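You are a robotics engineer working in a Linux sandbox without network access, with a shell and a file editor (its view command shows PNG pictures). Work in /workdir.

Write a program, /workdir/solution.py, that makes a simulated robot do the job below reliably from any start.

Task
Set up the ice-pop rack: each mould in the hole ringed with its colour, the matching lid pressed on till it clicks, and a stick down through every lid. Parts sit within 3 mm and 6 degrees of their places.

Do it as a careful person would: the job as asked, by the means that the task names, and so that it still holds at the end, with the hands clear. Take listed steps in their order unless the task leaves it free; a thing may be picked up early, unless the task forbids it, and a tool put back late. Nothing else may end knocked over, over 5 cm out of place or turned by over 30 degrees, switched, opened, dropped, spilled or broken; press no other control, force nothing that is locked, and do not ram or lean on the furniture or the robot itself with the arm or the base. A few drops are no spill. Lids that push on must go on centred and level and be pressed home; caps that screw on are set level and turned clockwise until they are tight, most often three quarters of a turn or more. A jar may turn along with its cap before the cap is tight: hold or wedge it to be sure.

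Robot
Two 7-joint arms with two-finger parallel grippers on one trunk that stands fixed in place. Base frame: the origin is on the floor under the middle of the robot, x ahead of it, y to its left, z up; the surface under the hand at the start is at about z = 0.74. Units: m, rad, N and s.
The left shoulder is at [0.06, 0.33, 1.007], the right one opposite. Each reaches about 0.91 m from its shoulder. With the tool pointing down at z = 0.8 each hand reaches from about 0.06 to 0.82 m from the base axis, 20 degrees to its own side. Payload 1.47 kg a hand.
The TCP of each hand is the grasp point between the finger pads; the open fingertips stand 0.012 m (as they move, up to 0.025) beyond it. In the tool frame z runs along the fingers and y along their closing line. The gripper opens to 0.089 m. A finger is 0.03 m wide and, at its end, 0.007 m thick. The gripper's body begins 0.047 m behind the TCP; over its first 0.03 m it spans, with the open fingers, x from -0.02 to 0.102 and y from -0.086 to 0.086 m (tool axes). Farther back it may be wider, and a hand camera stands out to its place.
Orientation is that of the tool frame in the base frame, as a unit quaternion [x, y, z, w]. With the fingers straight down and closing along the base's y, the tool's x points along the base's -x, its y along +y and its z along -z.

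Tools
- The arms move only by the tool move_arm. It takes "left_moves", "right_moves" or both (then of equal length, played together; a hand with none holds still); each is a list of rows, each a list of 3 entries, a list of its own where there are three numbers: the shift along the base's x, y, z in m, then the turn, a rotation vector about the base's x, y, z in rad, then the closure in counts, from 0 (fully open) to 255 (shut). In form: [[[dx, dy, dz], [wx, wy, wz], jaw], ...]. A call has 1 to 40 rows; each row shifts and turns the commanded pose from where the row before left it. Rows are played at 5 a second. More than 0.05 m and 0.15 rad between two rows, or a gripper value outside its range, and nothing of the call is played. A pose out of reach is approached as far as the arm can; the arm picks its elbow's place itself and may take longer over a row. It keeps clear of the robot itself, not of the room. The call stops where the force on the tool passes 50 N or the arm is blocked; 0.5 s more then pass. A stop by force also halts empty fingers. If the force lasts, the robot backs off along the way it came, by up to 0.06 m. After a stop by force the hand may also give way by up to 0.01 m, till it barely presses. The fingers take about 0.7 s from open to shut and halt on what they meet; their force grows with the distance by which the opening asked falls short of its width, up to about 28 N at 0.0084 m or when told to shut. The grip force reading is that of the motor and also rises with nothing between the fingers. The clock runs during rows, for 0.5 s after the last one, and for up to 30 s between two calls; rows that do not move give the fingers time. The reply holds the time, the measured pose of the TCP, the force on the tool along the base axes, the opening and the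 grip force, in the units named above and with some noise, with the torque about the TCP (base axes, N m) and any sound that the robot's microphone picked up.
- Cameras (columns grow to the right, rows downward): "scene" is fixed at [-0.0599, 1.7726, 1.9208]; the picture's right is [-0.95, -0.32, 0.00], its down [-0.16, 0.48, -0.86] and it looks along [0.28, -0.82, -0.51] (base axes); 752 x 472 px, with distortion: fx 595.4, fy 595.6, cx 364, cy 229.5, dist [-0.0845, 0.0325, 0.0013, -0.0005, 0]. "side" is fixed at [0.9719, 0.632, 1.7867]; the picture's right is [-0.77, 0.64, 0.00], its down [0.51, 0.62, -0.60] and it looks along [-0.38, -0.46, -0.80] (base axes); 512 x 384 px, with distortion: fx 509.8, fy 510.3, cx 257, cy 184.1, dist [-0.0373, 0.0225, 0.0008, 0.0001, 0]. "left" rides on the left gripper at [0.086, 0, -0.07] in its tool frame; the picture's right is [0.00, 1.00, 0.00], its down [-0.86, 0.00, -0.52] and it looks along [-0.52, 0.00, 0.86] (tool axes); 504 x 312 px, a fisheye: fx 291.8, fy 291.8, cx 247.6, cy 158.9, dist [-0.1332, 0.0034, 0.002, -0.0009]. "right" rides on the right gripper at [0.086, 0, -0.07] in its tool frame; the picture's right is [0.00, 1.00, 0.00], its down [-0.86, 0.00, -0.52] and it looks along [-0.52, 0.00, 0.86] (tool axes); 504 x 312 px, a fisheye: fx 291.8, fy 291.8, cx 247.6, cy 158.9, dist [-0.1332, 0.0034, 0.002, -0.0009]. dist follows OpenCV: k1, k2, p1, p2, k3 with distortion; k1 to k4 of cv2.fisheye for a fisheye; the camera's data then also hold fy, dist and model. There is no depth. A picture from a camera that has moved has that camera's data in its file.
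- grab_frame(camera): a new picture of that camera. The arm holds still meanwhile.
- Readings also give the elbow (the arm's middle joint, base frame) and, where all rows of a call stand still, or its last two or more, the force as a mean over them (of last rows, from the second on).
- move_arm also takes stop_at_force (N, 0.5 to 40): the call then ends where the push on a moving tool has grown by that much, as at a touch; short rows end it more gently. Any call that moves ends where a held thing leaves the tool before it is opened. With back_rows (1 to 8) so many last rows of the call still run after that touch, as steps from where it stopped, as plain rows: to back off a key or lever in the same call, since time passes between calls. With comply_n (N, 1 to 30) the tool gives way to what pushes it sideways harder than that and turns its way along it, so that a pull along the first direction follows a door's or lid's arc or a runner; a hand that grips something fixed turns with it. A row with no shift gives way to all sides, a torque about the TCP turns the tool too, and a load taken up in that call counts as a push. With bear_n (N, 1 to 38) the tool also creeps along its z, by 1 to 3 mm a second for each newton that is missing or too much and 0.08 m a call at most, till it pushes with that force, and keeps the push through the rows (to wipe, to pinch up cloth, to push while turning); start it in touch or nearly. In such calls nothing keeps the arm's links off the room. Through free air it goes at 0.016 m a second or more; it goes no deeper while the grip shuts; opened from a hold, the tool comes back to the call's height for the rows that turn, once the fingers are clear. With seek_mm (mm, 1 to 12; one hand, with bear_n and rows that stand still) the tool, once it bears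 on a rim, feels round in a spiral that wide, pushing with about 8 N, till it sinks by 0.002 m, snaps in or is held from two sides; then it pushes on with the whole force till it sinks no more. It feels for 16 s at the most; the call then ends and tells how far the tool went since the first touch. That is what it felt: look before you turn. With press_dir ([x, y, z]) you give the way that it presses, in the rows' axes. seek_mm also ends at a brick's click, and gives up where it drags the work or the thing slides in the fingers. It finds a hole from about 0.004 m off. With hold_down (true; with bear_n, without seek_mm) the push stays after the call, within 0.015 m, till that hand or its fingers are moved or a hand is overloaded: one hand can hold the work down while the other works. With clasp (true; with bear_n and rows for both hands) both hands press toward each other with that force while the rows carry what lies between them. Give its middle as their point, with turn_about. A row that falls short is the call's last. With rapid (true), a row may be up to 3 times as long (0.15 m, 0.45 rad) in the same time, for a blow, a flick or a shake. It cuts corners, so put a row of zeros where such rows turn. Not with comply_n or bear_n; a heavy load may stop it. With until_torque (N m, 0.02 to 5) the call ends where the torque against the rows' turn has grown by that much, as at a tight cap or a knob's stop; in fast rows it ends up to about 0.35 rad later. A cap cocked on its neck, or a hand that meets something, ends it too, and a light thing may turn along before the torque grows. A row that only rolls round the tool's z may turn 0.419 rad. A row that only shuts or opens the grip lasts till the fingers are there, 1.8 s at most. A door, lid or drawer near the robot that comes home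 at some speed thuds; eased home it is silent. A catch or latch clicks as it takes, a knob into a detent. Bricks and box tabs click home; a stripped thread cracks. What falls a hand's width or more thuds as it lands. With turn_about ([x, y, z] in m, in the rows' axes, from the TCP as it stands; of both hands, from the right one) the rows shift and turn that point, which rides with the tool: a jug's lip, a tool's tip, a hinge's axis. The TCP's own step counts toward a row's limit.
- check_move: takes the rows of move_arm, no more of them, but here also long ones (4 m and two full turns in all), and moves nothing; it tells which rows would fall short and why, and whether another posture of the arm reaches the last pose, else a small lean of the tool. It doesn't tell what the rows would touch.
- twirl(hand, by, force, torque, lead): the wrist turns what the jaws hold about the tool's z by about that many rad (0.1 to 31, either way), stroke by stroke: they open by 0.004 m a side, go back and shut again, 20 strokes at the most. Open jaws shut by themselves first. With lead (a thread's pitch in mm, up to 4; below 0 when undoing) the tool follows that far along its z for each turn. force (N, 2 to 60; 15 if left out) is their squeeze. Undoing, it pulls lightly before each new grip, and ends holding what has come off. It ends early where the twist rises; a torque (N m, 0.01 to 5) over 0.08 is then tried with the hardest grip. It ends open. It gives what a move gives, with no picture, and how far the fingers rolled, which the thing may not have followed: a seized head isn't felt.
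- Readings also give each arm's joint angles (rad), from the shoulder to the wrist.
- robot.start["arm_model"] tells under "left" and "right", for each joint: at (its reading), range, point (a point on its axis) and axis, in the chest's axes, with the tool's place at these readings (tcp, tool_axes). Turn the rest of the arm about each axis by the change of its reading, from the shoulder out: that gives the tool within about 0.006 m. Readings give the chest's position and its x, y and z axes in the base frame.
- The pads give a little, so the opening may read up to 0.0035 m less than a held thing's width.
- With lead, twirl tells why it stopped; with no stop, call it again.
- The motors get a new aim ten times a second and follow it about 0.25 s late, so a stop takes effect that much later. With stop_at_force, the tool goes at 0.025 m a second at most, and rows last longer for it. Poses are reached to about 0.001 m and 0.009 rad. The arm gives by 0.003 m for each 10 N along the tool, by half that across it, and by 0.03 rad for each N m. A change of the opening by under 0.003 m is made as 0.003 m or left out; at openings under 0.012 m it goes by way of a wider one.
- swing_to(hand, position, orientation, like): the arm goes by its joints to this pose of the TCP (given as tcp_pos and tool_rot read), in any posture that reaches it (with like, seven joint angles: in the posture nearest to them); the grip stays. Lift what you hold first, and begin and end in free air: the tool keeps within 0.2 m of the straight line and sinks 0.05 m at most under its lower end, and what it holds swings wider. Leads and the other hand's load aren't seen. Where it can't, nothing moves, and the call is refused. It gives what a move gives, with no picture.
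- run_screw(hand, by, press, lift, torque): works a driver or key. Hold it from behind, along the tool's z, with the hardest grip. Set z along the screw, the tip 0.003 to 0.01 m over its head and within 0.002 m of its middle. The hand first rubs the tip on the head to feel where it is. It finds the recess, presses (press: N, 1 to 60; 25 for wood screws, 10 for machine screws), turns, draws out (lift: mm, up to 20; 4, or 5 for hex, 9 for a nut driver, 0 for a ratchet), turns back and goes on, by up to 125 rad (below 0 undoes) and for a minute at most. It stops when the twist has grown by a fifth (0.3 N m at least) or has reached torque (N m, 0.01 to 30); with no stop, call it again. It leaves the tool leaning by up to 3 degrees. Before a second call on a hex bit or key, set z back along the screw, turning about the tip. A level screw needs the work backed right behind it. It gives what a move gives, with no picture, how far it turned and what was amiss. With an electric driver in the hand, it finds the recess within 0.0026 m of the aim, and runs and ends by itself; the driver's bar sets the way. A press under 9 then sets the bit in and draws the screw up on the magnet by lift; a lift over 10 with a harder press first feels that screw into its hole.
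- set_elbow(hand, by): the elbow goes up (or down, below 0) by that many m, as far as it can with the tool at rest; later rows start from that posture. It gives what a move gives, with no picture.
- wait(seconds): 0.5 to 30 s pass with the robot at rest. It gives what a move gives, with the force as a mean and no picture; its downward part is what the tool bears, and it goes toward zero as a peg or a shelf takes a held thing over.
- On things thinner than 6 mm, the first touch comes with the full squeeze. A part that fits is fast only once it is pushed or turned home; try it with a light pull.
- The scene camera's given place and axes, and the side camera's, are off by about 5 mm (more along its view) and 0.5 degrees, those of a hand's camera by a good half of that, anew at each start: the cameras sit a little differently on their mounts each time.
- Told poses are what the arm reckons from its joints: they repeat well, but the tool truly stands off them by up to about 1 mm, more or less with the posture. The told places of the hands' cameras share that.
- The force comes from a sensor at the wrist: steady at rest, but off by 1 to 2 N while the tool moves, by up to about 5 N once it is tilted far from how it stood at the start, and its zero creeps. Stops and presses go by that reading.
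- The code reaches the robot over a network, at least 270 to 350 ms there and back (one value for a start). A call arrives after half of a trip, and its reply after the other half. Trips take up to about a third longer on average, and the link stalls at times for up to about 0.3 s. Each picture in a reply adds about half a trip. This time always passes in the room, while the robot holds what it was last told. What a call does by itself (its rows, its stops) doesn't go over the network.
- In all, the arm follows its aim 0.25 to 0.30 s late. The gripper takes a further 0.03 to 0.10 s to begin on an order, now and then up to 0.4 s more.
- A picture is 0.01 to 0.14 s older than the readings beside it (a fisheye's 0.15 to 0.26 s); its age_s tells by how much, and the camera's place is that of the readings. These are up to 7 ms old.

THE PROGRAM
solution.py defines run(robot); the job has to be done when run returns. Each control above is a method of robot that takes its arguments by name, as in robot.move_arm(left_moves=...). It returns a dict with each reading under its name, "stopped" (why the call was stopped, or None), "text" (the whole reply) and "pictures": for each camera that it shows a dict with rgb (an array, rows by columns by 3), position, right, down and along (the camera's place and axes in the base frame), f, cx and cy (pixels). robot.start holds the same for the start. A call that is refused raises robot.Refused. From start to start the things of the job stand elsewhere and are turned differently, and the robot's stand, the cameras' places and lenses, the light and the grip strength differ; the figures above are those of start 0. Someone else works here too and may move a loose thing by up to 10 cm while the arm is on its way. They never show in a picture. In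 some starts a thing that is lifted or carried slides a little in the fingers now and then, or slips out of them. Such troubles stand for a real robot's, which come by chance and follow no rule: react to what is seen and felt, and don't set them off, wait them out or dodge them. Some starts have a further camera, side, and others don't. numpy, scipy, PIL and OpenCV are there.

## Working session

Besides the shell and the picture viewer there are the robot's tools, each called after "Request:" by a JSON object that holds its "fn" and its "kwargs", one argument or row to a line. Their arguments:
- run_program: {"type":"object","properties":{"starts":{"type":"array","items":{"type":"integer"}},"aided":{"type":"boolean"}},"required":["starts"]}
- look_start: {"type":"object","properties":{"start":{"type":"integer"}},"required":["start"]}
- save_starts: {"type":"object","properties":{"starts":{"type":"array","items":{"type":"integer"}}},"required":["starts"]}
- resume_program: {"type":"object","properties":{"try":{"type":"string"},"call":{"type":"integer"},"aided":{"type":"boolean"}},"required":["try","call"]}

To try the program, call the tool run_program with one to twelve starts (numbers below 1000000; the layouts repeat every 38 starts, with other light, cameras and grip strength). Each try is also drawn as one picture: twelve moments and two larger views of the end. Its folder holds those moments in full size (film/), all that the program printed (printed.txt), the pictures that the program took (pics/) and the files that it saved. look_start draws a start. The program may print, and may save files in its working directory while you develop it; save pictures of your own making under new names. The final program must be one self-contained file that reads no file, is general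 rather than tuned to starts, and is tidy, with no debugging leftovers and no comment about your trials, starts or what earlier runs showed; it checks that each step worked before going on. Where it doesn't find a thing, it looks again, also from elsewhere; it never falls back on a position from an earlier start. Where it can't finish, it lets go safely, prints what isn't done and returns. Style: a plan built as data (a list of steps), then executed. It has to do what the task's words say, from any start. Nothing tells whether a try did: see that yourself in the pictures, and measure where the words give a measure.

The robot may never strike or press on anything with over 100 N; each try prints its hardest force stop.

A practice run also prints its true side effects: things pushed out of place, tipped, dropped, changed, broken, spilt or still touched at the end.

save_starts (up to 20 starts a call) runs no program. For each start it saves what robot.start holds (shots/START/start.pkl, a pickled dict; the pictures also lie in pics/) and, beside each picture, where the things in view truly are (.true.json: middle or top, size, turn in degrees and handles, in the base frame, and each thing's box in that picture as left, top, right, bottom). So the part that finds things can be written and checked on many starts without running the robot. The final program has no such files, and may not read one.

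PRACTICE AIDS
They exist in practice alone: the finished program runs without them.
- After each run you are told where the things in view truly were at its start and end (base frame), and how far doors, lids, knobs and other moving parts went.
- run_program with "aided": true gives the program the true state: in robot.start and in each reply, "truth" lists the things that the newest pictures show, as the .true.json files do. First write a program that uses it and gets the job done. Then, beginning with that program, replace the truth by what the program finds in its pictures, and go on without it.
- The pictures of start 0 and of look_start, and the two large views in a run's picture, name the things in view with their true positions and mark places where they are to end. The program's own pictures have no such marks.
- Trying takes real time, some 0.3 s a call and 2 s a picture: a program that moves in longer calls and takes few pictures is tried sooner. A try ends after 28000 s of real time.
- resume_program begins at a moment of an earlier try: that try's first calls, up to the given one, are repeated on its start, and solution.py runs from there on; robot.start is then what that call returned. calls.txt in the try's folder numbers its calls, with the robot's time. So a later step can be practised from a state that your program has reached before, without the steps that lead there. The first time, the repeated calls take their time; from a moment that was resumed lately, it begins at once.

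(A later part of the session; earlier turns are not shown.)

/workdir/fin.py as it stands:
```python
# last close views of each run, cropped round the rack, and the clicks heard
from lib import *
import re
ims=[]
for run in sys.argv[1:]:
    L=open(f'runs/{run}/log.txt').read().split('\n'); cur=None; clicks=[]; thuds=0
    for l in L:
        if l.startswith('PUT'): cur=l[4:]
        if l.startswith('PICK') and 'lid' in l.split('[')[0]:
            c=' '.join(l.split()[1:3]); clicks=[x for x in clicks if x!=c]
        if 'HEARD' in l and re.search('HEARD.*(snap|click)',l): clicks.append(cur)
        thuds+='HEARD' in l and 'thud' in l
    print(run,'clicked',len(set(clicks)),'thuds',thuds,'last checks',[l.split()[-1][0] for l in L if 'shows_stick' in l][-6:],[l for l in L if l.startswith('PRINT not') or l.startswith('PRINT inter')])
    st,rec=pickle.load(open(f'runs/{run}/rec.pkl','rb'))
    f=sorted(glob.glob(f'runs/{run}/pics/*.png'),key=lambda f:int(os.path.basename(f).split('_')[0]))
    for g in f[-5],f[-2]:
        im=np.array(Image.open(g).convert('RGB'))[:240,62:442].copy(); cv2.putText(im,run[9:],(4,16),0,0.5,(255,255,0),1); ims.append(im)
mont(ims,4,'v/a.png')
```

Request:
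{"fn": "run_program", "kwargs": {
  "starts": [141,142,143,144,145,146,147,148,149,150,151,152]
}}

```text
start 141: the program ran to its end; ended at 961 s after 409 calls; force stops 0; side effects: none; picture: runs/038_start141/film.png
truly, at the start (base frame, m): ice-pop rack middle [0.606, 0.004, 0.77], turned -92.0 degrees; red ice-pop mould middle [0.739, -0.126, 0.777], turned -1.0 degrees; lolly stick middle [0.672, 0.323, 0.807], turned -90.0 degrees; yellow ice-pop mould middle [0.501, 0.297, 0.777], turned -172.0 degrees; lolly stick middle [0.672, 0.289, 0.807], turned -90.0 degrees; green ice-pop mould middle [0.632, -0.361, 0.777], turned 30.0 degrees; lolly stick middle [0.672, 0.255, 0.807], turned -90.0 degrees; purple ice-pop mould middle [0.624, 0.198, 0.777], turned 121.0 degrees; lolly stick middle [0.672, -0.213, 0.807], turned -90.0 degrees; white ice-pop mould middle [0.527, -0.237, 0.777], turned -105.0 degrees; lolly stick middle [0.672, -0.247, 0.807], turned -90.0 degrees; orange ice-pop mould middle [0.365, 0.065, 0.777], turned -98.0 degrees; lolly stick middle [0.672, -0.281, 0.807], turned -90.0 degrees; red slotted lid middle [0.424, 0.205, 0.749], turned -28.0 degrees; yellow slotted lid middle [0.375, -0.318, 0.749], turned -82.0 degrees; green slotted lid middle [0.426, -0.436, 0.749], turned -147.0 degrees
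truly, at the end (base frame, m): ice-pop rack middle [0.606, 0.004, 0.77], turned -92.0 degrees; red ice-pop mould middle [0.656, 0.084, 0.787], turned 25.0 degrees; lolly stick middle [0.572, 0.006, 0.81], turned -91.0 degrees; yellow ice-pop mould middle [0.651, 0.003, 0.787], turned 140.0 degrees; lolly stick middle [0.569, -0.075, 0.81], turned -92.0 degrees; green ice-pop mould middle [0.648, -0.077, 0.787], turned 46.0 degrees; lolly stick middle [0.656, 0.084, 0.81], turned -86.0 degrees; purple ice-pop mould middle [0.575, 0.085, 0.787], turned 77.0 degrees; lolly stick middle [0.648, -0.077, 0.81], turned -91.0 degrees; white ice-pop mould middle [0.572, 0.006, 0.787], turned -74.0 degrees; lolly stick middle [0.651, 0.003, 0.81], turned -93.0 degrees; orange ice-pop mould middle [0.569, -0.075, 0.787], turned -124.0 degrees; lolly stick middle [0.576, 0.085, 0.81], turned -92.0 degrees; red slotted lid middle [0.656, 0.084, 0.825], turned -86.0 degrees; yellow slotted lid middle [0.651, 0.003, 0.825], turned -93.0 degrees; green slotted lid middle [0.648, -0.077, 0.825], turned -90.0 degrees

start 142: the program ran to its end; ended at 923 s after 402 calls; force stops 0; side effects: none; picture: runs/038_start142/film.png
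truly, at the start (base frame, m): ice-pop rack middle [0.671, 0.035, 0.77], turned -118.0 degrees; red ice-pop mould middle [0.594, -0.244, 0.777], turned -120.0 degrees; lolly stick middle [0.722, 0.373, 0.807], turned -90.0 degrees; yellow ice-pop mould middle [0.725, 0.545, 0.777], turned 15.0 degrees; lolly stick middle [0.722, 0.339, 0.807], turned -90.0 degrees; green ice-pop mould middle [0.782, -0.253, 0.777], turned -55.0 degrees; lolly stick middle [0.722, 0.305, 0.807], turned -90.0 degrees; purple ice-pop mould middle [0.622, 0.376, 0.777], turned -108.0 degrees; lolly stick middle [0.722, -0.163, 0.807], turned -90.0 degrees; white ice-pop mould middle [0.735, -0.396, 0.777], turned 61.0 degrees; lolly stick middle [0.722, -0.197, 0.807], turned -90.0 degrees; orange ice-pop mould middle [0.493, 0.361, 0.777], turned -18.0 degrees; lolly stick middle [0.722, -0.231, 0.807], turned -90.0 degrees; red slotted lid middle [0.412, 0.073, 0.749], turned 18.0 degrees; yellow slotted lid middle [0.637, -0.385, 0.749], turned 131.0 degrees; green slotted lid middle [0.388, -0.052, 0.749], turned -140.0 degrees
truly, at the end (base frame, m): ice-pop rack middle [0.671, 0.035, 0.77], turned -118.0 degrees; red ice-pop mould middle [0.748, 0.084, 0.787], turned -64.0 degrees; lolly stick middle [0.603, -0.019, 0.81], turned 62.0 degrees; yellow ice-pop mould middle [0.711, 0.014, 0.787], turned 17.0 degrees; lolly stick middle [0.679, 0.122, 0.81], turned -119.0 degrees; green ice-pop mould middle [0.674, -0.057, 0.787], turned -21.0 degrees; lolly stick middle [0.641, 0.052, 0.81], turned 68.0 degrees; purple ice-pop mould middle [0.679, 0.122, 0.787], turned -130.0 degrees; lolly stick middle [0.674, -0.057, 0.81], turned -117.0 degrees; white ice-pop mould middle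 [0.641, 0.052, 0.787], turned 81.0 degrees; lolly stick middle [0.711, 0.014, 0.81], turned -116.0 degrees; orange ice-pop mould middle [0.603, -0.019, 0.787], turned -43.0 degrees; lolly stick middle [0.748, 0.084, 0.81], turned -119.0 degrees; red slotted lid middle [0.748, 0.084, 0.825], turned 61.0 degrees; yellow slotted lid middle [0.711, 0.014, 0.825], turned 63.0 degrees; green slotted lid middle [0.674, -0.057, 0.825], turned -117.0 degrees

start 143: the program ran to its end; ended at 982 s after 440 calls; force stops 0; side effects: none; picture: runs/038_start143/film.png
truly, at the start (base frame, m): ice-pop rack middle [0.533, -0.004, 0.77], turned 5.0 degrees; red ice-pop mould middle [0.725, -0.354, 0.777], turned -132.0 degrees; lolly stick middle [0.672, 0.273, 0.807], turned -90.0 degrees; yellow ice-pop mould middle [0.783, 0.371, 0.777], turned -174.0 degrees; lolly stick middle [0.672, 0.239, 0.807], turned -90.0 degrees; green ice-pop mould middle [0.561, -0.365, 0.777], turned 41.0 degrees; lolly stick middle [0.672, 0.205, 0.807], turned -90.0 degrees; purple ice-pop mould middle [0.667, 0.415, 0.777], turned -38.0 degrees; lolly stick middle [0.672, -0.263, 0.807], turned -90.0 degrees; white ice-pop mould middle [0.522, -0.211, 0.777], turned 19.0 degrees; lolly stick middle [0.672, -0.297, 0.807], turned -90.0 degrees; orange ice-pop mould middle [0.59, 0.206, 0.777], turned -13.0 degrees; lolly stick middle [0.672, -0.331, 0.807], turned -90.0 degrees; red slotted lid middle [0.518, 0.435, 0.749], turned 55.0 degrees; yellow slotted lid middle [0.427, -0.297, 0.749], turned -34.0 degrees; green slotted lid middle [0.438, -0.392, 0.749], turned 112.0 degrees
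truly, at the end (base frame, m): ice-pop rack middle [0.533, -0.004, 0.77], turned 5.0 degrees; red ice-pop mould middle [0.45, 0.035, 0.787], turned -78.0 degrees; lolly stick middle [0.45, 0.034, 0.81], turned 7.0 degrees; yellow ice-pop mould middle [0.529, 0.042, 0.787], turned 160.0 degrees; lolly stick middle [0.529, 0.042, 0.81], turned 5.0 degrees; green ice-pop mould middle [0.61, 0.048, 0.787], turned 89.0 degrees; lolly stick middle [0.609, 0.048, 0.81], turned 4.0 degrees; purple ice-pop mould middle [0.455, -0.044, 0.787], turned -92.0 degrees; lolly stick middle [0.616, -0.032, 0.81], turned -174.0 degrees; white ice-pop mould middle [0.535, -0.038, 0.787], turned 28.0 degrees; lolly stick middle [0.536, -0.038, 0.81], turned -174.0 degrees; orange ice-pop mould middle [0.616, -0.031, 0.787], turned -35.0 degrees; lolly stick middle [0.455, -0.044, 0.81], turned 5.0 degrees; red slotted lid middle [0.45, 0.035, 0.825], turned 6.0 degrees; yellow slotted lid middle [0.529, 0.042, 0.825], turned 5.0 degrees; green slotted lid middle [0.61, 0.048, 0.825], turned -176.0 degrees
white mould: the white mould is not where it was; looking again

start 144: the program ran to its end; ended at 1414 s after 582 calls; force stops 0; side effects: none; picture: runs/038_start144/film.png
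truly, at the start (base frame, m): ice-pop rack middle [0.659, -0.152, 0.77], turned -79.0 degrees; red ice-pop mould middle [0.717, -0.515, 0.777], turned -119.0 degrees; lolly stick middle [0.722, 0.173, 0.807], turned -90.0 degrees; yellow ice-pop mould middle [0.801, 0.104, 0.777], turned 145.0 degrees; lolly stick middle [0.722, 0.139, 0.807], turned -90.0 degrees; green ice-pop mould middle [0.371, -0.16, 0.777], turned 154.0 degrees; lolly stick middle [0.722, 0.105, 0.807], turned -90.0 degrees; purple ice-pop mould middle [0.39, 0.137, 0.777], turned -144.0 degrees; lolly stick middle [0.722, -0.363, 0.807], turned -90.0 degrees; white ice-pop mould middle [0.436, -0.366, 0.777], turned 87.0 degrees; lolly stick middle [0.722, -0.397, 0.807], turned -90.0 degrees; orange ice-pop mould middle [0.627, 0.06, 0.777], turned -111.0 degrees; lolly stick middle [0.722, -0.431, 0.807], turned -90.0 degrees; red slotted lid middle [0.465, -0.033, 0.749], turned -100.0 degrees; yellow slotted lid middle [0.548, -0.459, 0.749], turned 0.0 degrees; green slotted lid middle [0.524, -0.373, 0.749], turned 150.0 degrees
truly, at the end (base frame, m): ice-pop rack middle [0.659, -0.152, 0.77], turned -79.0 degrees; red ice-pop mould middle [0.689, -0.064, 0.787], turned -34.0 degrees; lolly stick middle [0.625, -0.156, 0.81], turned -79.0 degrees; yellow ice-pop mould middle [0.704, -0.144, 0.787], turned 108.0 degrees; lolly stick middle [0.61, -0.08, 0.81], turned -79.0 degrees; green ice-pop mould middle [0.719, -0.223, 0.787], turned 142.0 degrees; lolly stick middle [0.691, -0.064, 0.81], turned -78.0 degrees; purple ice-pop mould middle [0.61, -0.08, 0.787], turned -156.0 degrees; lolly stick middle [0.64, -0.238, 0.81], turned -79.0 degrees; white ice-pop mould middle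 [0.625, -0.158, 0.787], turned 141.0 degrees; lolly stick middle [0.704, -0.144, 0.81], turned 101.0 degrees; orange ice-pop mould middle [0.641, -0.237, 0.787], turned -150.0 degrees; lolly stick middle [0.719, -0.223, 0.81], turned 100.0 degrees; red slotted lid middle [0.689, -0.064, 0.825], turned -78.0 degrees; yellow slotted lid middle [0.704, -0.144, 0.825], turned 101.0 degrees; green slotted lid middle [0.719, -0.223, 0.825], turned 100.0 degrees
purple mould: the purple mould is not where it was; looking again
white stick: the wood stick does not go into its place; looking again

start 145: the program ran to its end; ended at 925 s after 407 calls; force stops 0; side effects: none; picture: runs/038_start145/film.png
truly, at the start (base frame, m): ice-pop rack middle [0.477, -0.169, 0.77], turned -7.0 degrees; red ice-pop mould middle [0.818, -0.452, 0.777], turned 29.0 degrees; lolly stick middle [0.672, 0.173, 0.807], turned -90.0 degrees; yellow ice-pop mould middle [0.741, 0.184, 0.777], turned 45.0 degrees; lolly stick middle [0.672, 0.139, 0.807], turned -90.0 degrees; green ice-pop mould middle [0.496, -0.451, 0.777], turned 20.0 degrees; lolly stick middle [0.672, 0.105, 0.807], turned -90.0 degrees; purple ice-pop mould middle [0.346, -0.008, 0.777], turned 22.0 degrees; lolly stick middle [0.672, -0.363, 0.807], turned -90.0 degrees; white ice-pop mould middle [0.674, -0.243, 0.777], turned -146.0 degrees; lolly stick middle [0.672, -0.397, 0.807], turned -90.0 degrees; orange ice-pop mould middle [0.64, -0.001, 0.777], turned -95.0 degrees; lolly stick middle [0.672, -0.431, 0.807], turned -90.0 degrees; red slotted lid middle [0.386, 0.112, 0.749], turned 176.0 degrees; yellow slotted lid middle [0.313, -0.419, 0.749], turned -52.0 degrees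; green slotted lid middle [0.523, -0.326, 0.749], turned -46.0 degrees
truly, at the end (base frame, m): ice-pop rack middle [0.477, -0.169, 0.77], turned -7.0 degrees; red ice-pop mould middle [0.403, -0.114, 0.787], turned 32.0 degrees; lolly stick middle [0.403, -0.114, 0.81], turned -5.0 degrees; yellow ice-pop mould middle [0.483, -0.124, 0.787], turned 22.0 degrees; lolly stick middle [0.483, -0.124, 0.81], turned -4.0 degrees; green ice-pop mould middle [0.561, -0.133, 0.787], turned 64.0 degrees; lolly stick middle [0.561, -0.133, 0.81], turned -6.0 degrees; purple ice-pop mould middle [0.393, -0.193, 0.787], turned 15.0 degrees; lolly stick middle [0.393, -0.193, 0.81], turned -9.0 degrees; white ice-pop mould middle [0.472, -0.203, 0.787], turned -122.0 degrees; lolly stick middle [0.472, -0.203, 0.81], turned -8.0 degrees; orange ice-pop mould middle [0.552, -0.213, 0.787], turned -83.0 degrees; lolly stick middle [0.551, -0.213, 0.81], turned -4.0 degrees; red slotted lid middle [0.403, -0.114, 0.825], turned 174.0 degrees; yellow slotted lid middle [0.483, -0.124, 0.825], turned -4.0 degrees; green slotted lid middle [0.561, -0.133, 0.825], turned -7.0 degrees

start 146: the program ran to its end; ended at 1002 s after 428 calls; force stops 0; side effects: none; picture: runs/038_start146/film.png
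truly, at the start (base frame, m): ice-pop rack middle [0.571, -0.058, 0.77], turned -89.0 degrees; red ice-pop mould middle [0.612, -0.328, 0.777], turned 127.0 degrees; lolly stick middle [0.672, 0.273, 0.807], turned -90.0 degrees; yellow ice-pop mould middle [0.671, 0.124, 0.777], turned -178.0 degrees; lolly stick middle [0.672, 0.239, 0.807], turned -90.0 degrees; green ice-pop mould middle [0.715, -0.185, 0.777], turned -114.0 degrees; lolly stick middle [0.672, 0.205, 0.807], turned -90.0 degrees; purple ice-pop mould middle [0.689, 0.394, 0.777], turned -118.0 degrees; lolly stick middle [0.672, -0.263, 0.807], turned -90.0 degrees; white ice-pop mould middle [0.721, -0.061, 0.777], turned -163.0 degrees; lolly stick middle [0.672, -0.297, 0.807], turned -90.0 degrees; orange ice-pop mould middle [0.732, 0.272, 0.777], turned -42.0 degrees; lolly stick middle [0.672, -0.331, 0.807], turned -90.0 degrees; red slotted lid middle [0.731, 0.029, 0.749], turned 159.0 degrees; yellow slotted lid middle [0.438, -0.355, 0.749], turned 122.0 degrees; green slotted lid middle [0.414, -0.186, 0.749], turned -133.0 degrees
truly, at the end (base frame, m): ice-pop rack middle [0.571, -0.058, 0.77], turned -89.0 degrees; red ice-pop mould middle [0.615, 0.024, 0.787], turned 132.0 degrees; lolly stick middle [0.536, -0.058, 0.81], turned -87.0 degrees; yellow ice-pop mould middle [0.616, -0.056, 0.787], turned -175.0 degrees; lolly stick middle [0.539, -0.138, 0.81], turned -88.0 degrees; green ice-pop mould middle [0.619, -0.136, 0.787], turned -111.0 degrees; lolly stick middle [0.616, -0.056, 0.81], turned -86.0 degrees; purple ice-pop mould middle [0.535, 0.021, 0.787], turned -163.0 degrees; lolly stick middle [0.619, -0.136, 0.81], turned -90.0 degrees; white ice-pop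 mould middle [0.536, -0.058, 0.787], turned -141.0 degrees; lolly stick middle [0.615, 0.024, 0.81], turned -88.0 degrees; orange ice-pop mould middle [0.539, -0.139, 0.787], turned -76.0 degrees; lolly stick middle [0.536, 0.021, 0.81], turned 92.0 degrees; red slotted lid middle [0.615, 0.024, 0.825], turned 92.0 degrees; yellow slotted lid middle [0.616, -0.056, 0.825], turned 93.0 degrees; green slotted lid middle [0.619, -0.136, 0.825], turned -90.0 degrees

start 147: the program ran to its end; ended at 953 s after 412 calls; force stops 0; side effects: none; picture: runs/038_start147/film.png
truly, at the start (base frame, m): ice-pop rack middle [0.49, -0.119, 0.77], turned -178.0 degrees; red ice-pop mould middle [0.808, -0.214, 0.777], turned -161.0 degrees; lolly stick middle [0.722, 0.223, 0.807], turned -90.0 degrees; yellow ice-pop mould middle [0.427, 0.254, 0.777], turned 62.0 degrees; lolly stick middle [0.722, 0.189, 0.807], turned -90.0 degrees; green ice-pop mould middle [0.668, -0.501, 0.777], turned -45.0 degrees; lolly stick middle [0.722, 0.155, 0.807], turned -90.0 degrees; purple ice-pop mould middle [0.8, 0.022, 0.777], turned -79.0 degrees; lolly stick middle [0.722, -0.313, 0.807], turned -90.0 degrees; white ice-pop mould middle [0.625, -0.344, 0.777], turned 41.0 degrees; lolly stick middle [0.722, -0.347, 0.807], turned -90.0 degrees; orange ice-pop mould middle [0.758, -0.094, 0.777], turned 55.0 degrees; lolly stick middle [0.722, -0.381, 0.807], turned -90.0 degrees; red slotted lid middle [0.459, 0.029, 0.749], turned -5.0 degrees; yellow slotted lid middle [0.483, -0.468, 0.749], turned 89.0 degrees; green slotted lid middle [0.561, 0.054, 0.749], turned 132.0 degrees
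truly, at the end (base frame, m): ice-pop rack middle [0.49, -0.12, 0.77], turned -178.0 degrees; red ice-pop mould middle [0.57, -0.163, 0.787], turned -159.0 degrees; lolly stick middle [0.568, -0.083, 0.81], turned 1.0 degrees; yellow ice-pop mould middle [0.491, -0.166, 0.787], turned 46.0 degrees; lolly stick middle [0.488, -0.086, 0.81], turned 1.0 degrees; green ice-pop mould middle [0.41, -0.168, 0.787], turned 10.0 degrees; lolly stick middle [0.408, -0.089, 0.81], turned 0.0 degrees; purple ice-pop mould middle [0.568, -0.083, 0.787], turned -5.0 degrees; lolly stick middle [0.491, -0.165, 0.81], turned -175.0 degrees; white ice-pop mould middle [0.488, -0.086, 0.787], turned 137.0 degrees; lolly stick middle [0.57, -0.164, 0.81], turned 2.0 degrees; orange ice-pop mould middle [0.408, -0.088, 0.787], turned 84.0 degrees; lolly stick middle [0.41, -0.167, 0.81], turned 4.0 degrees; red slotted lid middle [0.57, -0.163, 0.825], turned -179.0 degrees; yellow slotted lid middle [0.491, -0.166, 0.825], turned -175.0 degrees; green slotted lid middle [0.41, -0.168, 0.825], turned -176.0 degrees

start 148: the program ran to its end; ended at 1000 s after 448 calls; force stops 0; side effects: none; picture: runs/038_start148/film.png
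truly, at the start (base frame, m): ice-pop rack middle [0.649, -0.024, 0.77], turned 6.0 degrees; red ice-pop mould middle [0.577, -0.449, 0.777], turned 55.0 degrees; lolly stick middle [0.722, 0.323, 0.807], turned -90.0 degrees; yellow ice-pop mould middle [0.535, 0.269, 0.777], turned -57.0 degrees; lolly stick middle [0.722, 0.289, 0.807], turned -90.0 degrees; green ice-pop mould middle [0.675, -0.378, 0.777], turned 101.0 degrees; lolly stick middle [0.722, 0.255, 0.807], turned -90.0 degrees; purple ice-pop mould middle [0.826, 0.161, 0.777], turned 76.0 degrees; lolly stick middle [0.722, -0.213, 0.807], turned -90.0 degrees; white ice-pop mould middle [0.422, 0.04, 0.777], turned 131.0 degrees; lolly stick middle [0.722, -0.247, 0.807], turned -90.0 degrees; orange ice-pop mould middle [0.816, 0.325, 0.777], turned -123.0 degrees; lolly stick middle [0.722, -0.281, 0.807], turned -90.0 degrees; red slotted lid middle [0.515, 0.156, 0.749], turned -3.0 degrees; yellow slotted lid middle [0.426, -0.141, 0.749], turned 166.0 degrees; green slotted lid middle [0.573, -0.195, 0.749], turned -149.0 degrees
truly, at the end (base frame, m): ice-pop rack middle [0.649, -0.024, 0.77], turned 6.0 degrees; red ice-pop mould middle [0.565, 0.014, 0.787], turned 105.0 degrees; lolly stick middle [0.565, 0.013, 0.81], turned 8.0 degrees; yellow ice-pop mould middle [0.644, 0.022, 0.787], turned -75.0 degrees; lolly stick middle [0.573, -0.066, 0.81], turned -174.0 degrees; green ice-pop mould middle [0.723, 0.031, 0.787], turned 122.0 degrees; lolly stick middle [0.644, 0.021, 0.81], turned 9.0 degrees; purple ice-pop mould middle [0.573, -0.066, 0.787], turned 45.0 degrees; lolly stick middle [0.723, 0.03, 0.81], turned -174.0 degrees; white ice-pop mould middle [0.652,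 -0.058, 0.787], turned 143.0 degrees; lolly stick middle [0.732, -0.05, 0.81], turned -173.0 degrees; orange ice-pop mould middle [0.732, -0.049, 0.787], turned -154.0 degrees; lolly stick middle [0.652, -0.058, 0.81], turned -173.0 degrees; red slotted lid middle [0.565, 0.014, 0.825], turned 7.0 degrees; yellow slotted lid middle [0.644, 0.022, 0.825], turned -171.0 degrees; green slotted lid middle [0.723, 0.031, 0.825], turned -174.0 degrees
red stick: the wood stick slipped out of the fingers; looking again

start 149: the program ran to its end; ended at 1689 s after 667 calls; force stops 0; side effects: none; picture: runs/038_start149/film.png
truly, at the start (base frame, m): ice-pop rack middle [0.615, 0.001, 0.77], turned 3.0 degrees; red ice-pop mould middle [0.416, -0.448, 0.777], turned 124.0 degrees; lolly stick middle [0.672, 0.273, 0.807], turned -90.0 degrees; yellow ice-pop mould middle [0.314, 0.257, 0.777], turned -51.0 degrees; lolly stick middle [0.672, 0.239, 0.807], turned -90.0 degrees; green ice-pop mould middle [0.406, -0.254, 0.777], turned -162.0 degrees; lolly stick middle [0.672, 0.205, 0.807], turned -90.0 degrees; purple ice-pop mould middle [0.572, 0.399, 0.777], turned 60.0 degrees; lolly stick middle [0.672, -0.263, 0.807], turned -90.0 degrees; white ice-pop mould middle [0.447, -0.334, 0.777], turned -16.0 degrees; lolly stick middle [0.672, -0.297, 0.807], turned -90.0 degrees; orange ice-pop mould middle [0.716, 0.233, 0.777], turned -73.0 degrees; lolly stick middle [0.672, -0.331, 0.807], turned -90.0 degrees; red slotted lid middle [0.704, 0.408, 0.749], turned 133.0 degrees; yellow slotted lid middle [0.539, -0.263, 0.749], turned -4.0 degrees; green slotted lid middle [0.746, -0.434, 0.749], turned 160.0 degrees
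truly, at the end (base frame, m): ice-pop rack middle [0.615, 0.001, 0.77], turned 3.0 degrees; red ice-pop mould middle [0.534, 0.043, 0.787], turned -173.0 degrees; lolly stick middle [0.537, -0.036, 0.81], turned 1.0 degrees; yellow ice-pop mould middle [0.612, 0.046, 0.787], turned -83.0 degrees; lolly stick middle [0.612, 0.046, 0.81], turned 2.0 degrees; green ice-pop mould middle [0.693, 0.05, 0.787], turned -135.0 degrees; lolly stick middle [0.693, 0.05, 0.81], turned 2.0 degrees; purple ice-pop mould middle [0.537, -0.037, 0.787], turned 12.0 degrees; lolly stick middle [0.534, 0.043, 0.81], turned -176.0 degrees; white ice-pop mould middle [0.617, -0.032, 0.787], turned 30.0 degrees; lolly stick middle [0.697, -0.03, 0.81], turned -178.0 degrees; orange ice-pop mould middle [0.697, -0.03, 0.787], turned -112.0 degrees; lolly stick middle [0.616, -0.033, 0.81], turned 2.0 degrees; red slotted lid middle [0.534, 0.043, 0.825], turned 4.0 degrees; yellow slotted lid middle [0.612, 0.046, 0.825], turned 2.0 degrees; green slotted lid middle [0.693, 0.05, 0.825], turned -177.0 degrees
green mould: the green mould is not where it was; looking again
red stick: the wood stick slipped out of the fingers; looking again
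red stick: the wood stick slipped out of the fingers; looking again
red stick: the wood stick slipped out of the fingers; looking again
white stick: the wood stick slipped out of the fingers; looking again

start 150: the program ran to its end; ended at 1064 s after 438 calls; force stops 0; side effects: none; picture: runs/038_start150/film.png
truly, at the start (base frame, m): ice-pop rack middle [0.616, 0.07, 0.77], turned -90.0 degrees; red ice-pop mould middle [0.551, -0.203, 0.777], turned 53.0 degrees; lolly stick middle [0.722, 0.373, 0.807], turned -90.0 degrees; yellow ice-pop mould middle [0.615, 0.281, 0.777], turned 37.0 degrees; lolly stick middle [0.722, 0.339, 0.807], turned -90.0 degrees; green ice-pop mould middle [0.395, -0.192, 0.777], turned -118.0 degrees; lolly stick middle [0.722, 0.305, 0.807], turned -90.0 degrees; purple ice-pop mould middle [0.719, 0.478, 0.777], turned 108.0 degrees; lolly stick middle [0.722, -0.163, 0.807], turned -90.0 degrees; white ice-pop mould middle [0.769, -0.211, 0.777], turned 176.0 degrees; lolly stick middle [0.722, -0.197, 0.807], turned -90.0 degrees; orange ice-pop mould middle [0.419, 0.093, 0.777], turned -62.0 degrees; lolly stick middle [0.722, -0.231, 0.807], turned -90.0 degrees; red slotted lid middle [0.916, 0.279, 0.749], turned -157.0 degrees; yellow slotted lid middle [0.619, -0.344, 0.749], turned 108.0 degrees; green slotted lid middle [0.747, 0.096, 0.749], turned -171.0 degrees
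truly, at the end (base frame, m): ice-pop rack middle [0.616, 0.07, 0.77], turned -90.0 degrees; red ice-pop mould middle [0.662, 0.149, 0.787], turned 63.0 degrees; lolly stick middle [0.662, 0.07, 0.81], turned 90.0 degrees; yellow ice-pop mould middle [0.662, 0.07, 0.787], turned 14.0 degrees; lolly stick middle [0.582, 0.15, 0.81], turned 91.0 degrees; green ice-pop mould middle [0.662, -0.01, 0.787], turned -90.0 degrees; lolly stick middle [0.661, 0.149, 0.81], turned -90.0 degrees; purple ice-pop mould middle [0.582, 0.15, 0.787], turned 49.0 degrees; lolly stick middle [0.662, -0.009, 0.81], turned -90.0 degrees; white ice-pop mould middle [0.582, 0.071, 0.787], turned -143.0 degrees; lolly stick middle [0.583, -0.011, 0.81], turned -88.0 degrees; orange ice-pop mould middle [0.582, -0.011, 0.787], turned -85.0 degrees; lolly stick middle [0.582, 0.071, 0.81], turned -88.0 degrees; red slotted lid middle [0.662, 0.149, 0.825], turned 90.0 degrees; yellow slotted lid middle [0.662, 0.07, 0.825], turned 89.0 degrees; green slotted lid middle [0.662, -0.01, 0.825], turned 90.0 degrees
white lid: the white lid lies otherwise than it seemed; looking again

start 151: the program ran to its end; ended at 1025 s after 430 calls; force stops 0; side effects: none; picture: runs/038_start151/film.png
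truly, at the start (base frame, m): ice-pop rack middle [0.566, -0.13, 0.77], turned -90.0 degrees; red ice-pop mould middle [0.396, -0.317, 0.777], turned -177.0 degrees; lolly stick middle [0.672, 0.173, 0.807], turned -90.0 degrees; yellow ice-pop mould middle [0.528, 0.052, 0.777], turned -164.0 degrees; lolly stick middle [0.672, 0.139, 0.807], turned -90.0 degrees; green ice-pop mould middle [0.536, -0.484, 0.777], turned -43.0 degrees; lolly stick middle [0.672, 0.105, 0.807], turned -90.0 degrees; purple ice-pop mould middle [0.744, 0.294, 0.777], turned 89.0 degrees; lolly stick middle [0.672, -0.363, 0.807], turned -90.0 degrees; white ice-pop mould middle [0.423, -0.573, 0.777], turned -61.0 degrees; orange ice-pop mould middle [0.724, 0.025, 0.777], turned 68.0 degrees; red slotted lid middle [0.415, -0.146, 0.749], turned 168.0 degrees; yellow slotted lid middle [0.438, -0.429, 0.749], turned -105.0 degrees; green slotted lid middle [0.771, -0.483, 0.749], turned 135.0 degrees; purple slotted lid middle [0.783, 0.185, 0.749], turned -169.0 degrees; white slotted lid middle [0.372, 0.16, 0.749], turned 125.0 degrees
truly, at the end (base frame, m): ice-pop rack middle [0.566, -0.13, 0.77], turned -90.0 degrees; red ice-pop mould middle [0.612, -0.05, 0.787], turned -164.0 degrees; lolly stick middle [0.533, -0.051, 0.81], turned 89.0 degrees; yellow ice-pop mould middle [0.612, -0.129, 0.787], turned -160.0 degrees; lolly stick middle [0.532, -0.13, 0.81], turned -89.0 degrees; green ice-pop mould middle [0.612, -0.211, 0.787], turned -7.0 degrees; lolly stick middle [0.612, -0.05, 0.81], turned -90.0 degrees; purple ice-pop mould middle [0.533, -0.05, 0.787], turned 45.0 degrees; lolly stick middle [0.531, -0.211, 0.81], turned 91.0 degrees; white ice-pop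 mould middle [0.532, -0.13, 0.787], turned 23.0 degrees; lolly stick middle [0.612, -0.13, 0.81], turned 91.0 degrees; orange ice-pop mould middle [0.532, -0.211, 0.787], turned 45.0 degrees; lolly stick middle [0.612, -0.211, 0.81], turned 89.0 degrees; red slotted lid middle [0.612, -0.05, 0.825], turned -90.0 degrees; yellow slotted lid middle [0.612, -0.129, 0.825], turned -89.0 degrees; green slotted lid middle [0.612, -0.211, 0.825], turned 89.0 degrees
purple stick: the wood stick slipped out of the fingers; looking again

start 152: the program ran to its end; ended at 1052 s after 458 calls; force stops 0; side effects: none; picture: runs/038_start152/film.png
truly, at the start (base frame, m): ice-pop rack middle [0.482, 0.042, 0.77], turned 160.0 degrees; red ice-pop mould middle [0.596, -0.336, 0.777], turned 46.0 degrees; lolly stick middle [0.672, 0.323, 0.807], turned -90.0 degrees; yellow ice-pop mould middle [0.519, 0.291, 0.777], turned -105.0 degrees; lolly stick middle [0.672, 0.289, 0.807], turned -90.0 degrees; green ice-pop mould middle [0.519, -0.452, 0.777], turned 150.0 degrees; lolly stick middle [0.672, 0.255, 0.807], turned -90.0 degrees; purple ice-pop mould middle [0.323, 0.357, 0.777], turned -95.0 degrees; lolly stick middle [0.672, -0.213, 0.807], turned -90.0 degrees; white ice-pop mould middle [0.487, -0.338, 0.777], turned -109.0 degrees; lolly stick middle [0.672, -0.247, 0.807], turned -90.0 degrees; orange ice-pop mould middle [0.624, 0.308, 0.777], turned 175.0 degrees; lolly stick middle [0.672, -0.281, 0.807], turned -90.0 degrees; red slotted lid middle [0.394, 0.262, 0.749], turned -50.0 degrees; yellow slotted lid middle [0.73, -0.161, 0.749], turned 167.0 degrees; green slotted lid middle [0.543, -0.247, 0.749], turned 139.0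 degrees
truly, at the end (base frame, m): ice-pop rack middle [0.482, 0.042, 0.77], turned 160.0 degrees; red ice-pop mould middle [0.542, -0.029, 0.787], turned 88.0 degrees; lolly stick middle [0.542, -0.029, 0.81], turned -20.0 degrees; yellow ice-pop mould middle [0.467, -0.001, 0.787], turned -138.0 degrees; lolly stick middle [0.467, -0.001, 0.81], turned -21.0 degrees; green ice-pop mould middle [0.391, 0.026, 0.787], turned -161.0 degrees; lolly stick middle [0.391, 0.025, 0.81], turned -19.0 degrees; purple ice-pop mould middle [0.569, 0.046, 0.787], turned -143.0 degrees; lolly stick middle [0.419, 0.101, 0.81], turned 164.0 degrees; white ice-pop mould middle [0.495, 0.074, 0.787], turned -79.0 degrees; lolly stick middle [0.495, 0.074, 0.81], turned 161.0 degrees; orange ice-pop mould middle [0.419, 0.102, 0.787], turned 129.0 degrees; lolly stick middle [0.57, 0.046, 0.81], turned 159.0 degrees; red slotted lid middle [0.542, -0.029, 0.825], turned -20.0 degrees; yellow slotted lid middle [0.467, -0.001, 0.825], turned 159.0 degrees; green slotted lid middle [0.391, 0.026, 0.825], turned 161.0 degrees
red mould: the red mould is not where it was; looking again
```

```bash
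cd /workdir; python fin.py $(cd runs; ls -d 038_*) | cut -c1-100; n=$(grep -n "does not go into" runs/038_start144/log.txt | head -1 | cut -d: -f1); sed -n "$((n-62)),$((n+14))p" runs/038_start144/log.txt | sed "s/STOP stopped in row.*asked.*/STOPF/" | grep -E "PICK|PUT|load|stop_at|SET|track" | cut -c1-135
```

```text
038_start141 clicked 6 thuds 0 last checks ['T', 'T', 'T', 'T', 'T', 'T'] []
038_start142 clicked 6 thuds 0 last checks ['T', 'T', 'T', 'T', 'T', 'T'] []
038_start143 clicked 6 thuds 0 last checks ['T', 'T', 'T', 'T', 'T', 'T'] []
038_start144 clicked 6 thuds 0 last checks ['T', 'T', 'T', 'T', 'T', 'T'] []
038_start145 clicked 6 thuds 0 last checks ['T', 'T', 'T', 'T', 'T', 'T'] []
038_start146 clicked 6 thuds 0 last checks ['T', 'T', 'T', 'T', 'T', 'T'] []
038_start147 clicked 6 thuds 0 last checks ['T', 'T', 'T', 'T', 'T', 'T'] []
038_start148 clicked 6 thuds 0 last checks ['T', 'T', 'T', 'T', 'T', 'T'] []
038_start149 clicked 6 thuds 3 last checks ['T', 'T', 'T', 'T', 'T', 'T'] []
038_start150 clicked 6 thuds 0 last checks ['T', 'T', 'T', 'T', 'T', 'T'] []
038_start151 clicked 6 thuds 0 last checks ['T', 'T', 'T', 'T', 'T', 'T'] []
038_start152 clicked 6 thuds 0 last checks ['T', 'T', 'T', 'T', 'T', 'T'] []
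    track wood stand True e 0.85 moved [ 0.4  0.1 -1.5] 
  #427 t1079.9 move l n7 {'stop_at_force': 4.0} p[720.9 142.6 870.5] F[0.2, -0.1, 0.5] w19.8 q7 -91 el1.17   
PUT wood stick
    track grey rack True e 0.87 moved [-1.8 -0.7  0.1] 
    load wood stick slid 5.3 [ 627.3 -154.8  900.4] yaw -76.3 lean 1.6 
    track grey rack True e 0.87 moved [0.1 0.2 0.5] 
    load wood stick slid 0.9 [ 619.5 -152.4  903.7] yaw -76.1 lean 0.6 
    track grey rack True e 0.90 moved [ 0.4  0.1 -0.5] 
    load wood stick slid 1.1 [ 622.7 -157.3  903.6] yaw -76.7 lean 0.7 
    track grey rack True e 0.86 moved [-0.3 -0.2  0.5] 
    load wood stick slid 0.2 [ 619.8 -153.8  904.2] yaw -76.6 lean 0.1 
  #449 t1113.1 move l n22 {'stop_at_force': 2.5} p[ 622.8 -157.7  954.6] F[-0.1, -0.2, 1.0] w1.9 q7 -44 el1.13 STOPF
    track grey rack True e 0.89 moved [ 0.   0.1 -0.2] 
    load wood stick slid 0.5 [ 620.  -154.8  904.7] yaw -76.7 lean 0.1 
  #459 t1129.2 move l n23 {'stop_at_force': 2.5} p[ 623.5 -158.8  954.5] F[-0.1, -0.3, 0.9] w1.9 q7 -44 el1.13 STOPF
    track grey rack True e 0.89 moved [ 0.1  0.3 -0.3] 
    load wood stick slid 1.1 [ 621.1 -153.8  903.7] yaw -76.2 lean 0.6 
  #469 t1145.6 move l n23 {'stop_at_force': 2.5} p[ 624.6 -158.8  948.7] F[0.1, 0.0, 0.4] w1.9 q7 -44 el1.14 STOPF
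!! SETBACK the wood stick does not go into its place
SETDOWN wood stick
    load wood stick slid 1.6 [480.3 119.8 824.9] yaw -39.8 lean 53.5 
  #476 t1163.2 move l n11 {'stop_at_force': 3.0} p[520.2  84.2 818.2] F[0.1, -0.1, 0.5] w1.9 q7 -15 el1.13   
  #477 t1165.0 move l n5 {'stop_at_force': 2.5} p[521.   84.5 811.5] F[0.2, -0.3, 2.4] w1.9 q7 -15 el1.13   
```

View /workdir/v/a.png

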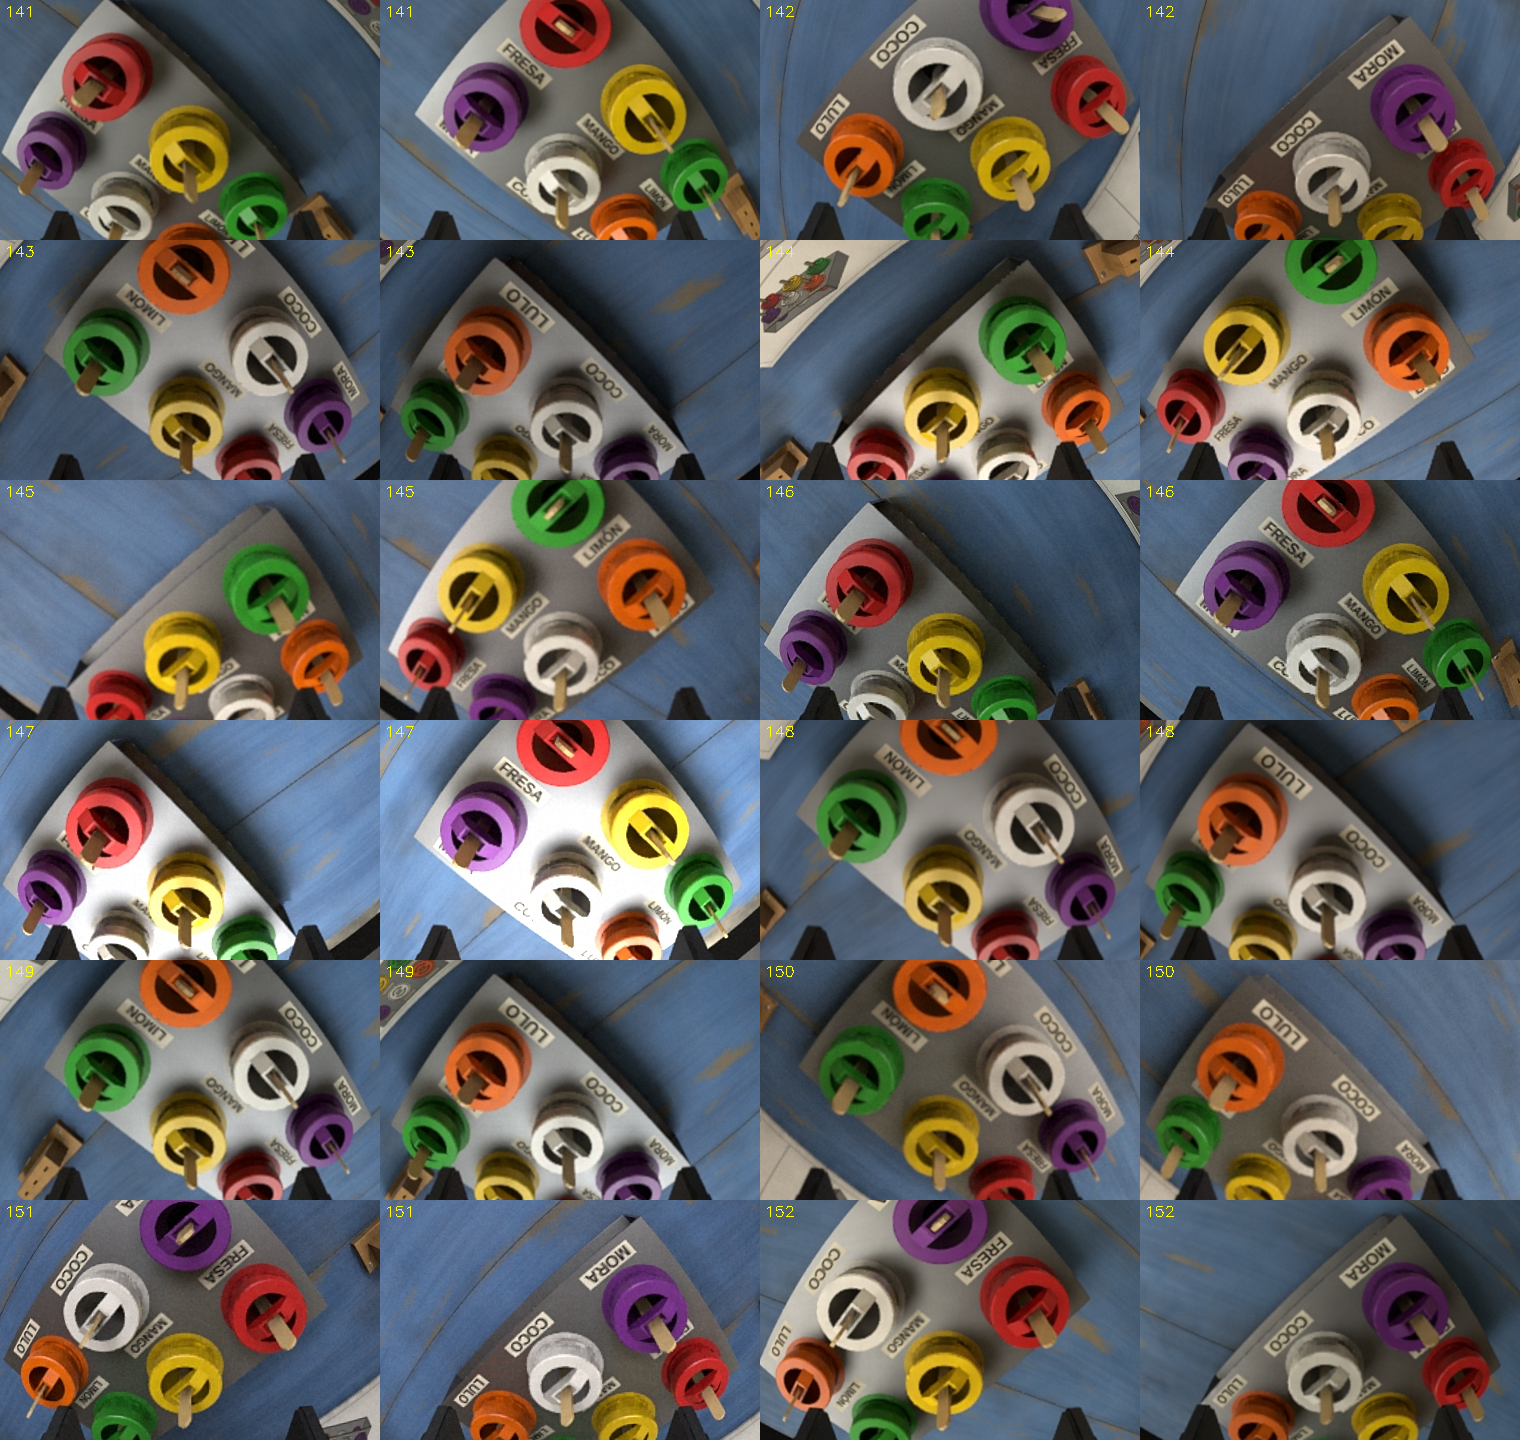

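```bash
cd /workdir && ls && cat build.sh && wc -l final.py solution.py && ls runs | tail -15
```

```text
L.sh
__pycache__
build.sh
cam.py
dev.py
devtail.py
e.py
ed.py
ev.sh
fin.py
final.py
lib.py
mk.sh
o1.txt
o2.txt
old
pics
runs
shots
solution.py
src
start0
sum.sh
surv.py
t1.py
t10.py
t11.py
t12.py
t13.py
t14.py
t15.py
t16.py
t17.py
t18.py
t18b.py
t19.py
t2.py
t20.py
t21.py
t22.py
t23.py
t24.py
t24b.py
t25.py
t26.py
t27.py
t28.py
t29.py
t3.py
t30.py
t31.py
t32.py
t33.py
t34.py
t35.py
t36.py
t37.py
t38.py
t39.py
t4.py
t5.py
t6.py
t7.py
t8.py
t9.py
truth.py
up.py
v
x.py
x_close.py
x_collect.py
x_edge.py
x_go.py
x_recover.py
x_skim.py
x_tip.py
xlib.py
#!/bin/bash
cd /workdir; cat src/[0-8]*.py > final.py
if [ "$1" = final ]; then cp final.py solution.py; else cat final.py devtail.py $1 > solution.py; fi
python -m pyflakes final.py 2>/dev/null; python -m py_compile solution.py; wc -l final.py
  2027 final.py
  2156 solution.py
  4183 total
036_start139
036_start140
037_start131
038_start141
038_start142
038_start143
038_start144
038_start145
038_start146
038_start147
038_start148
038_start149
038_start150
038_start151
038_start152
```

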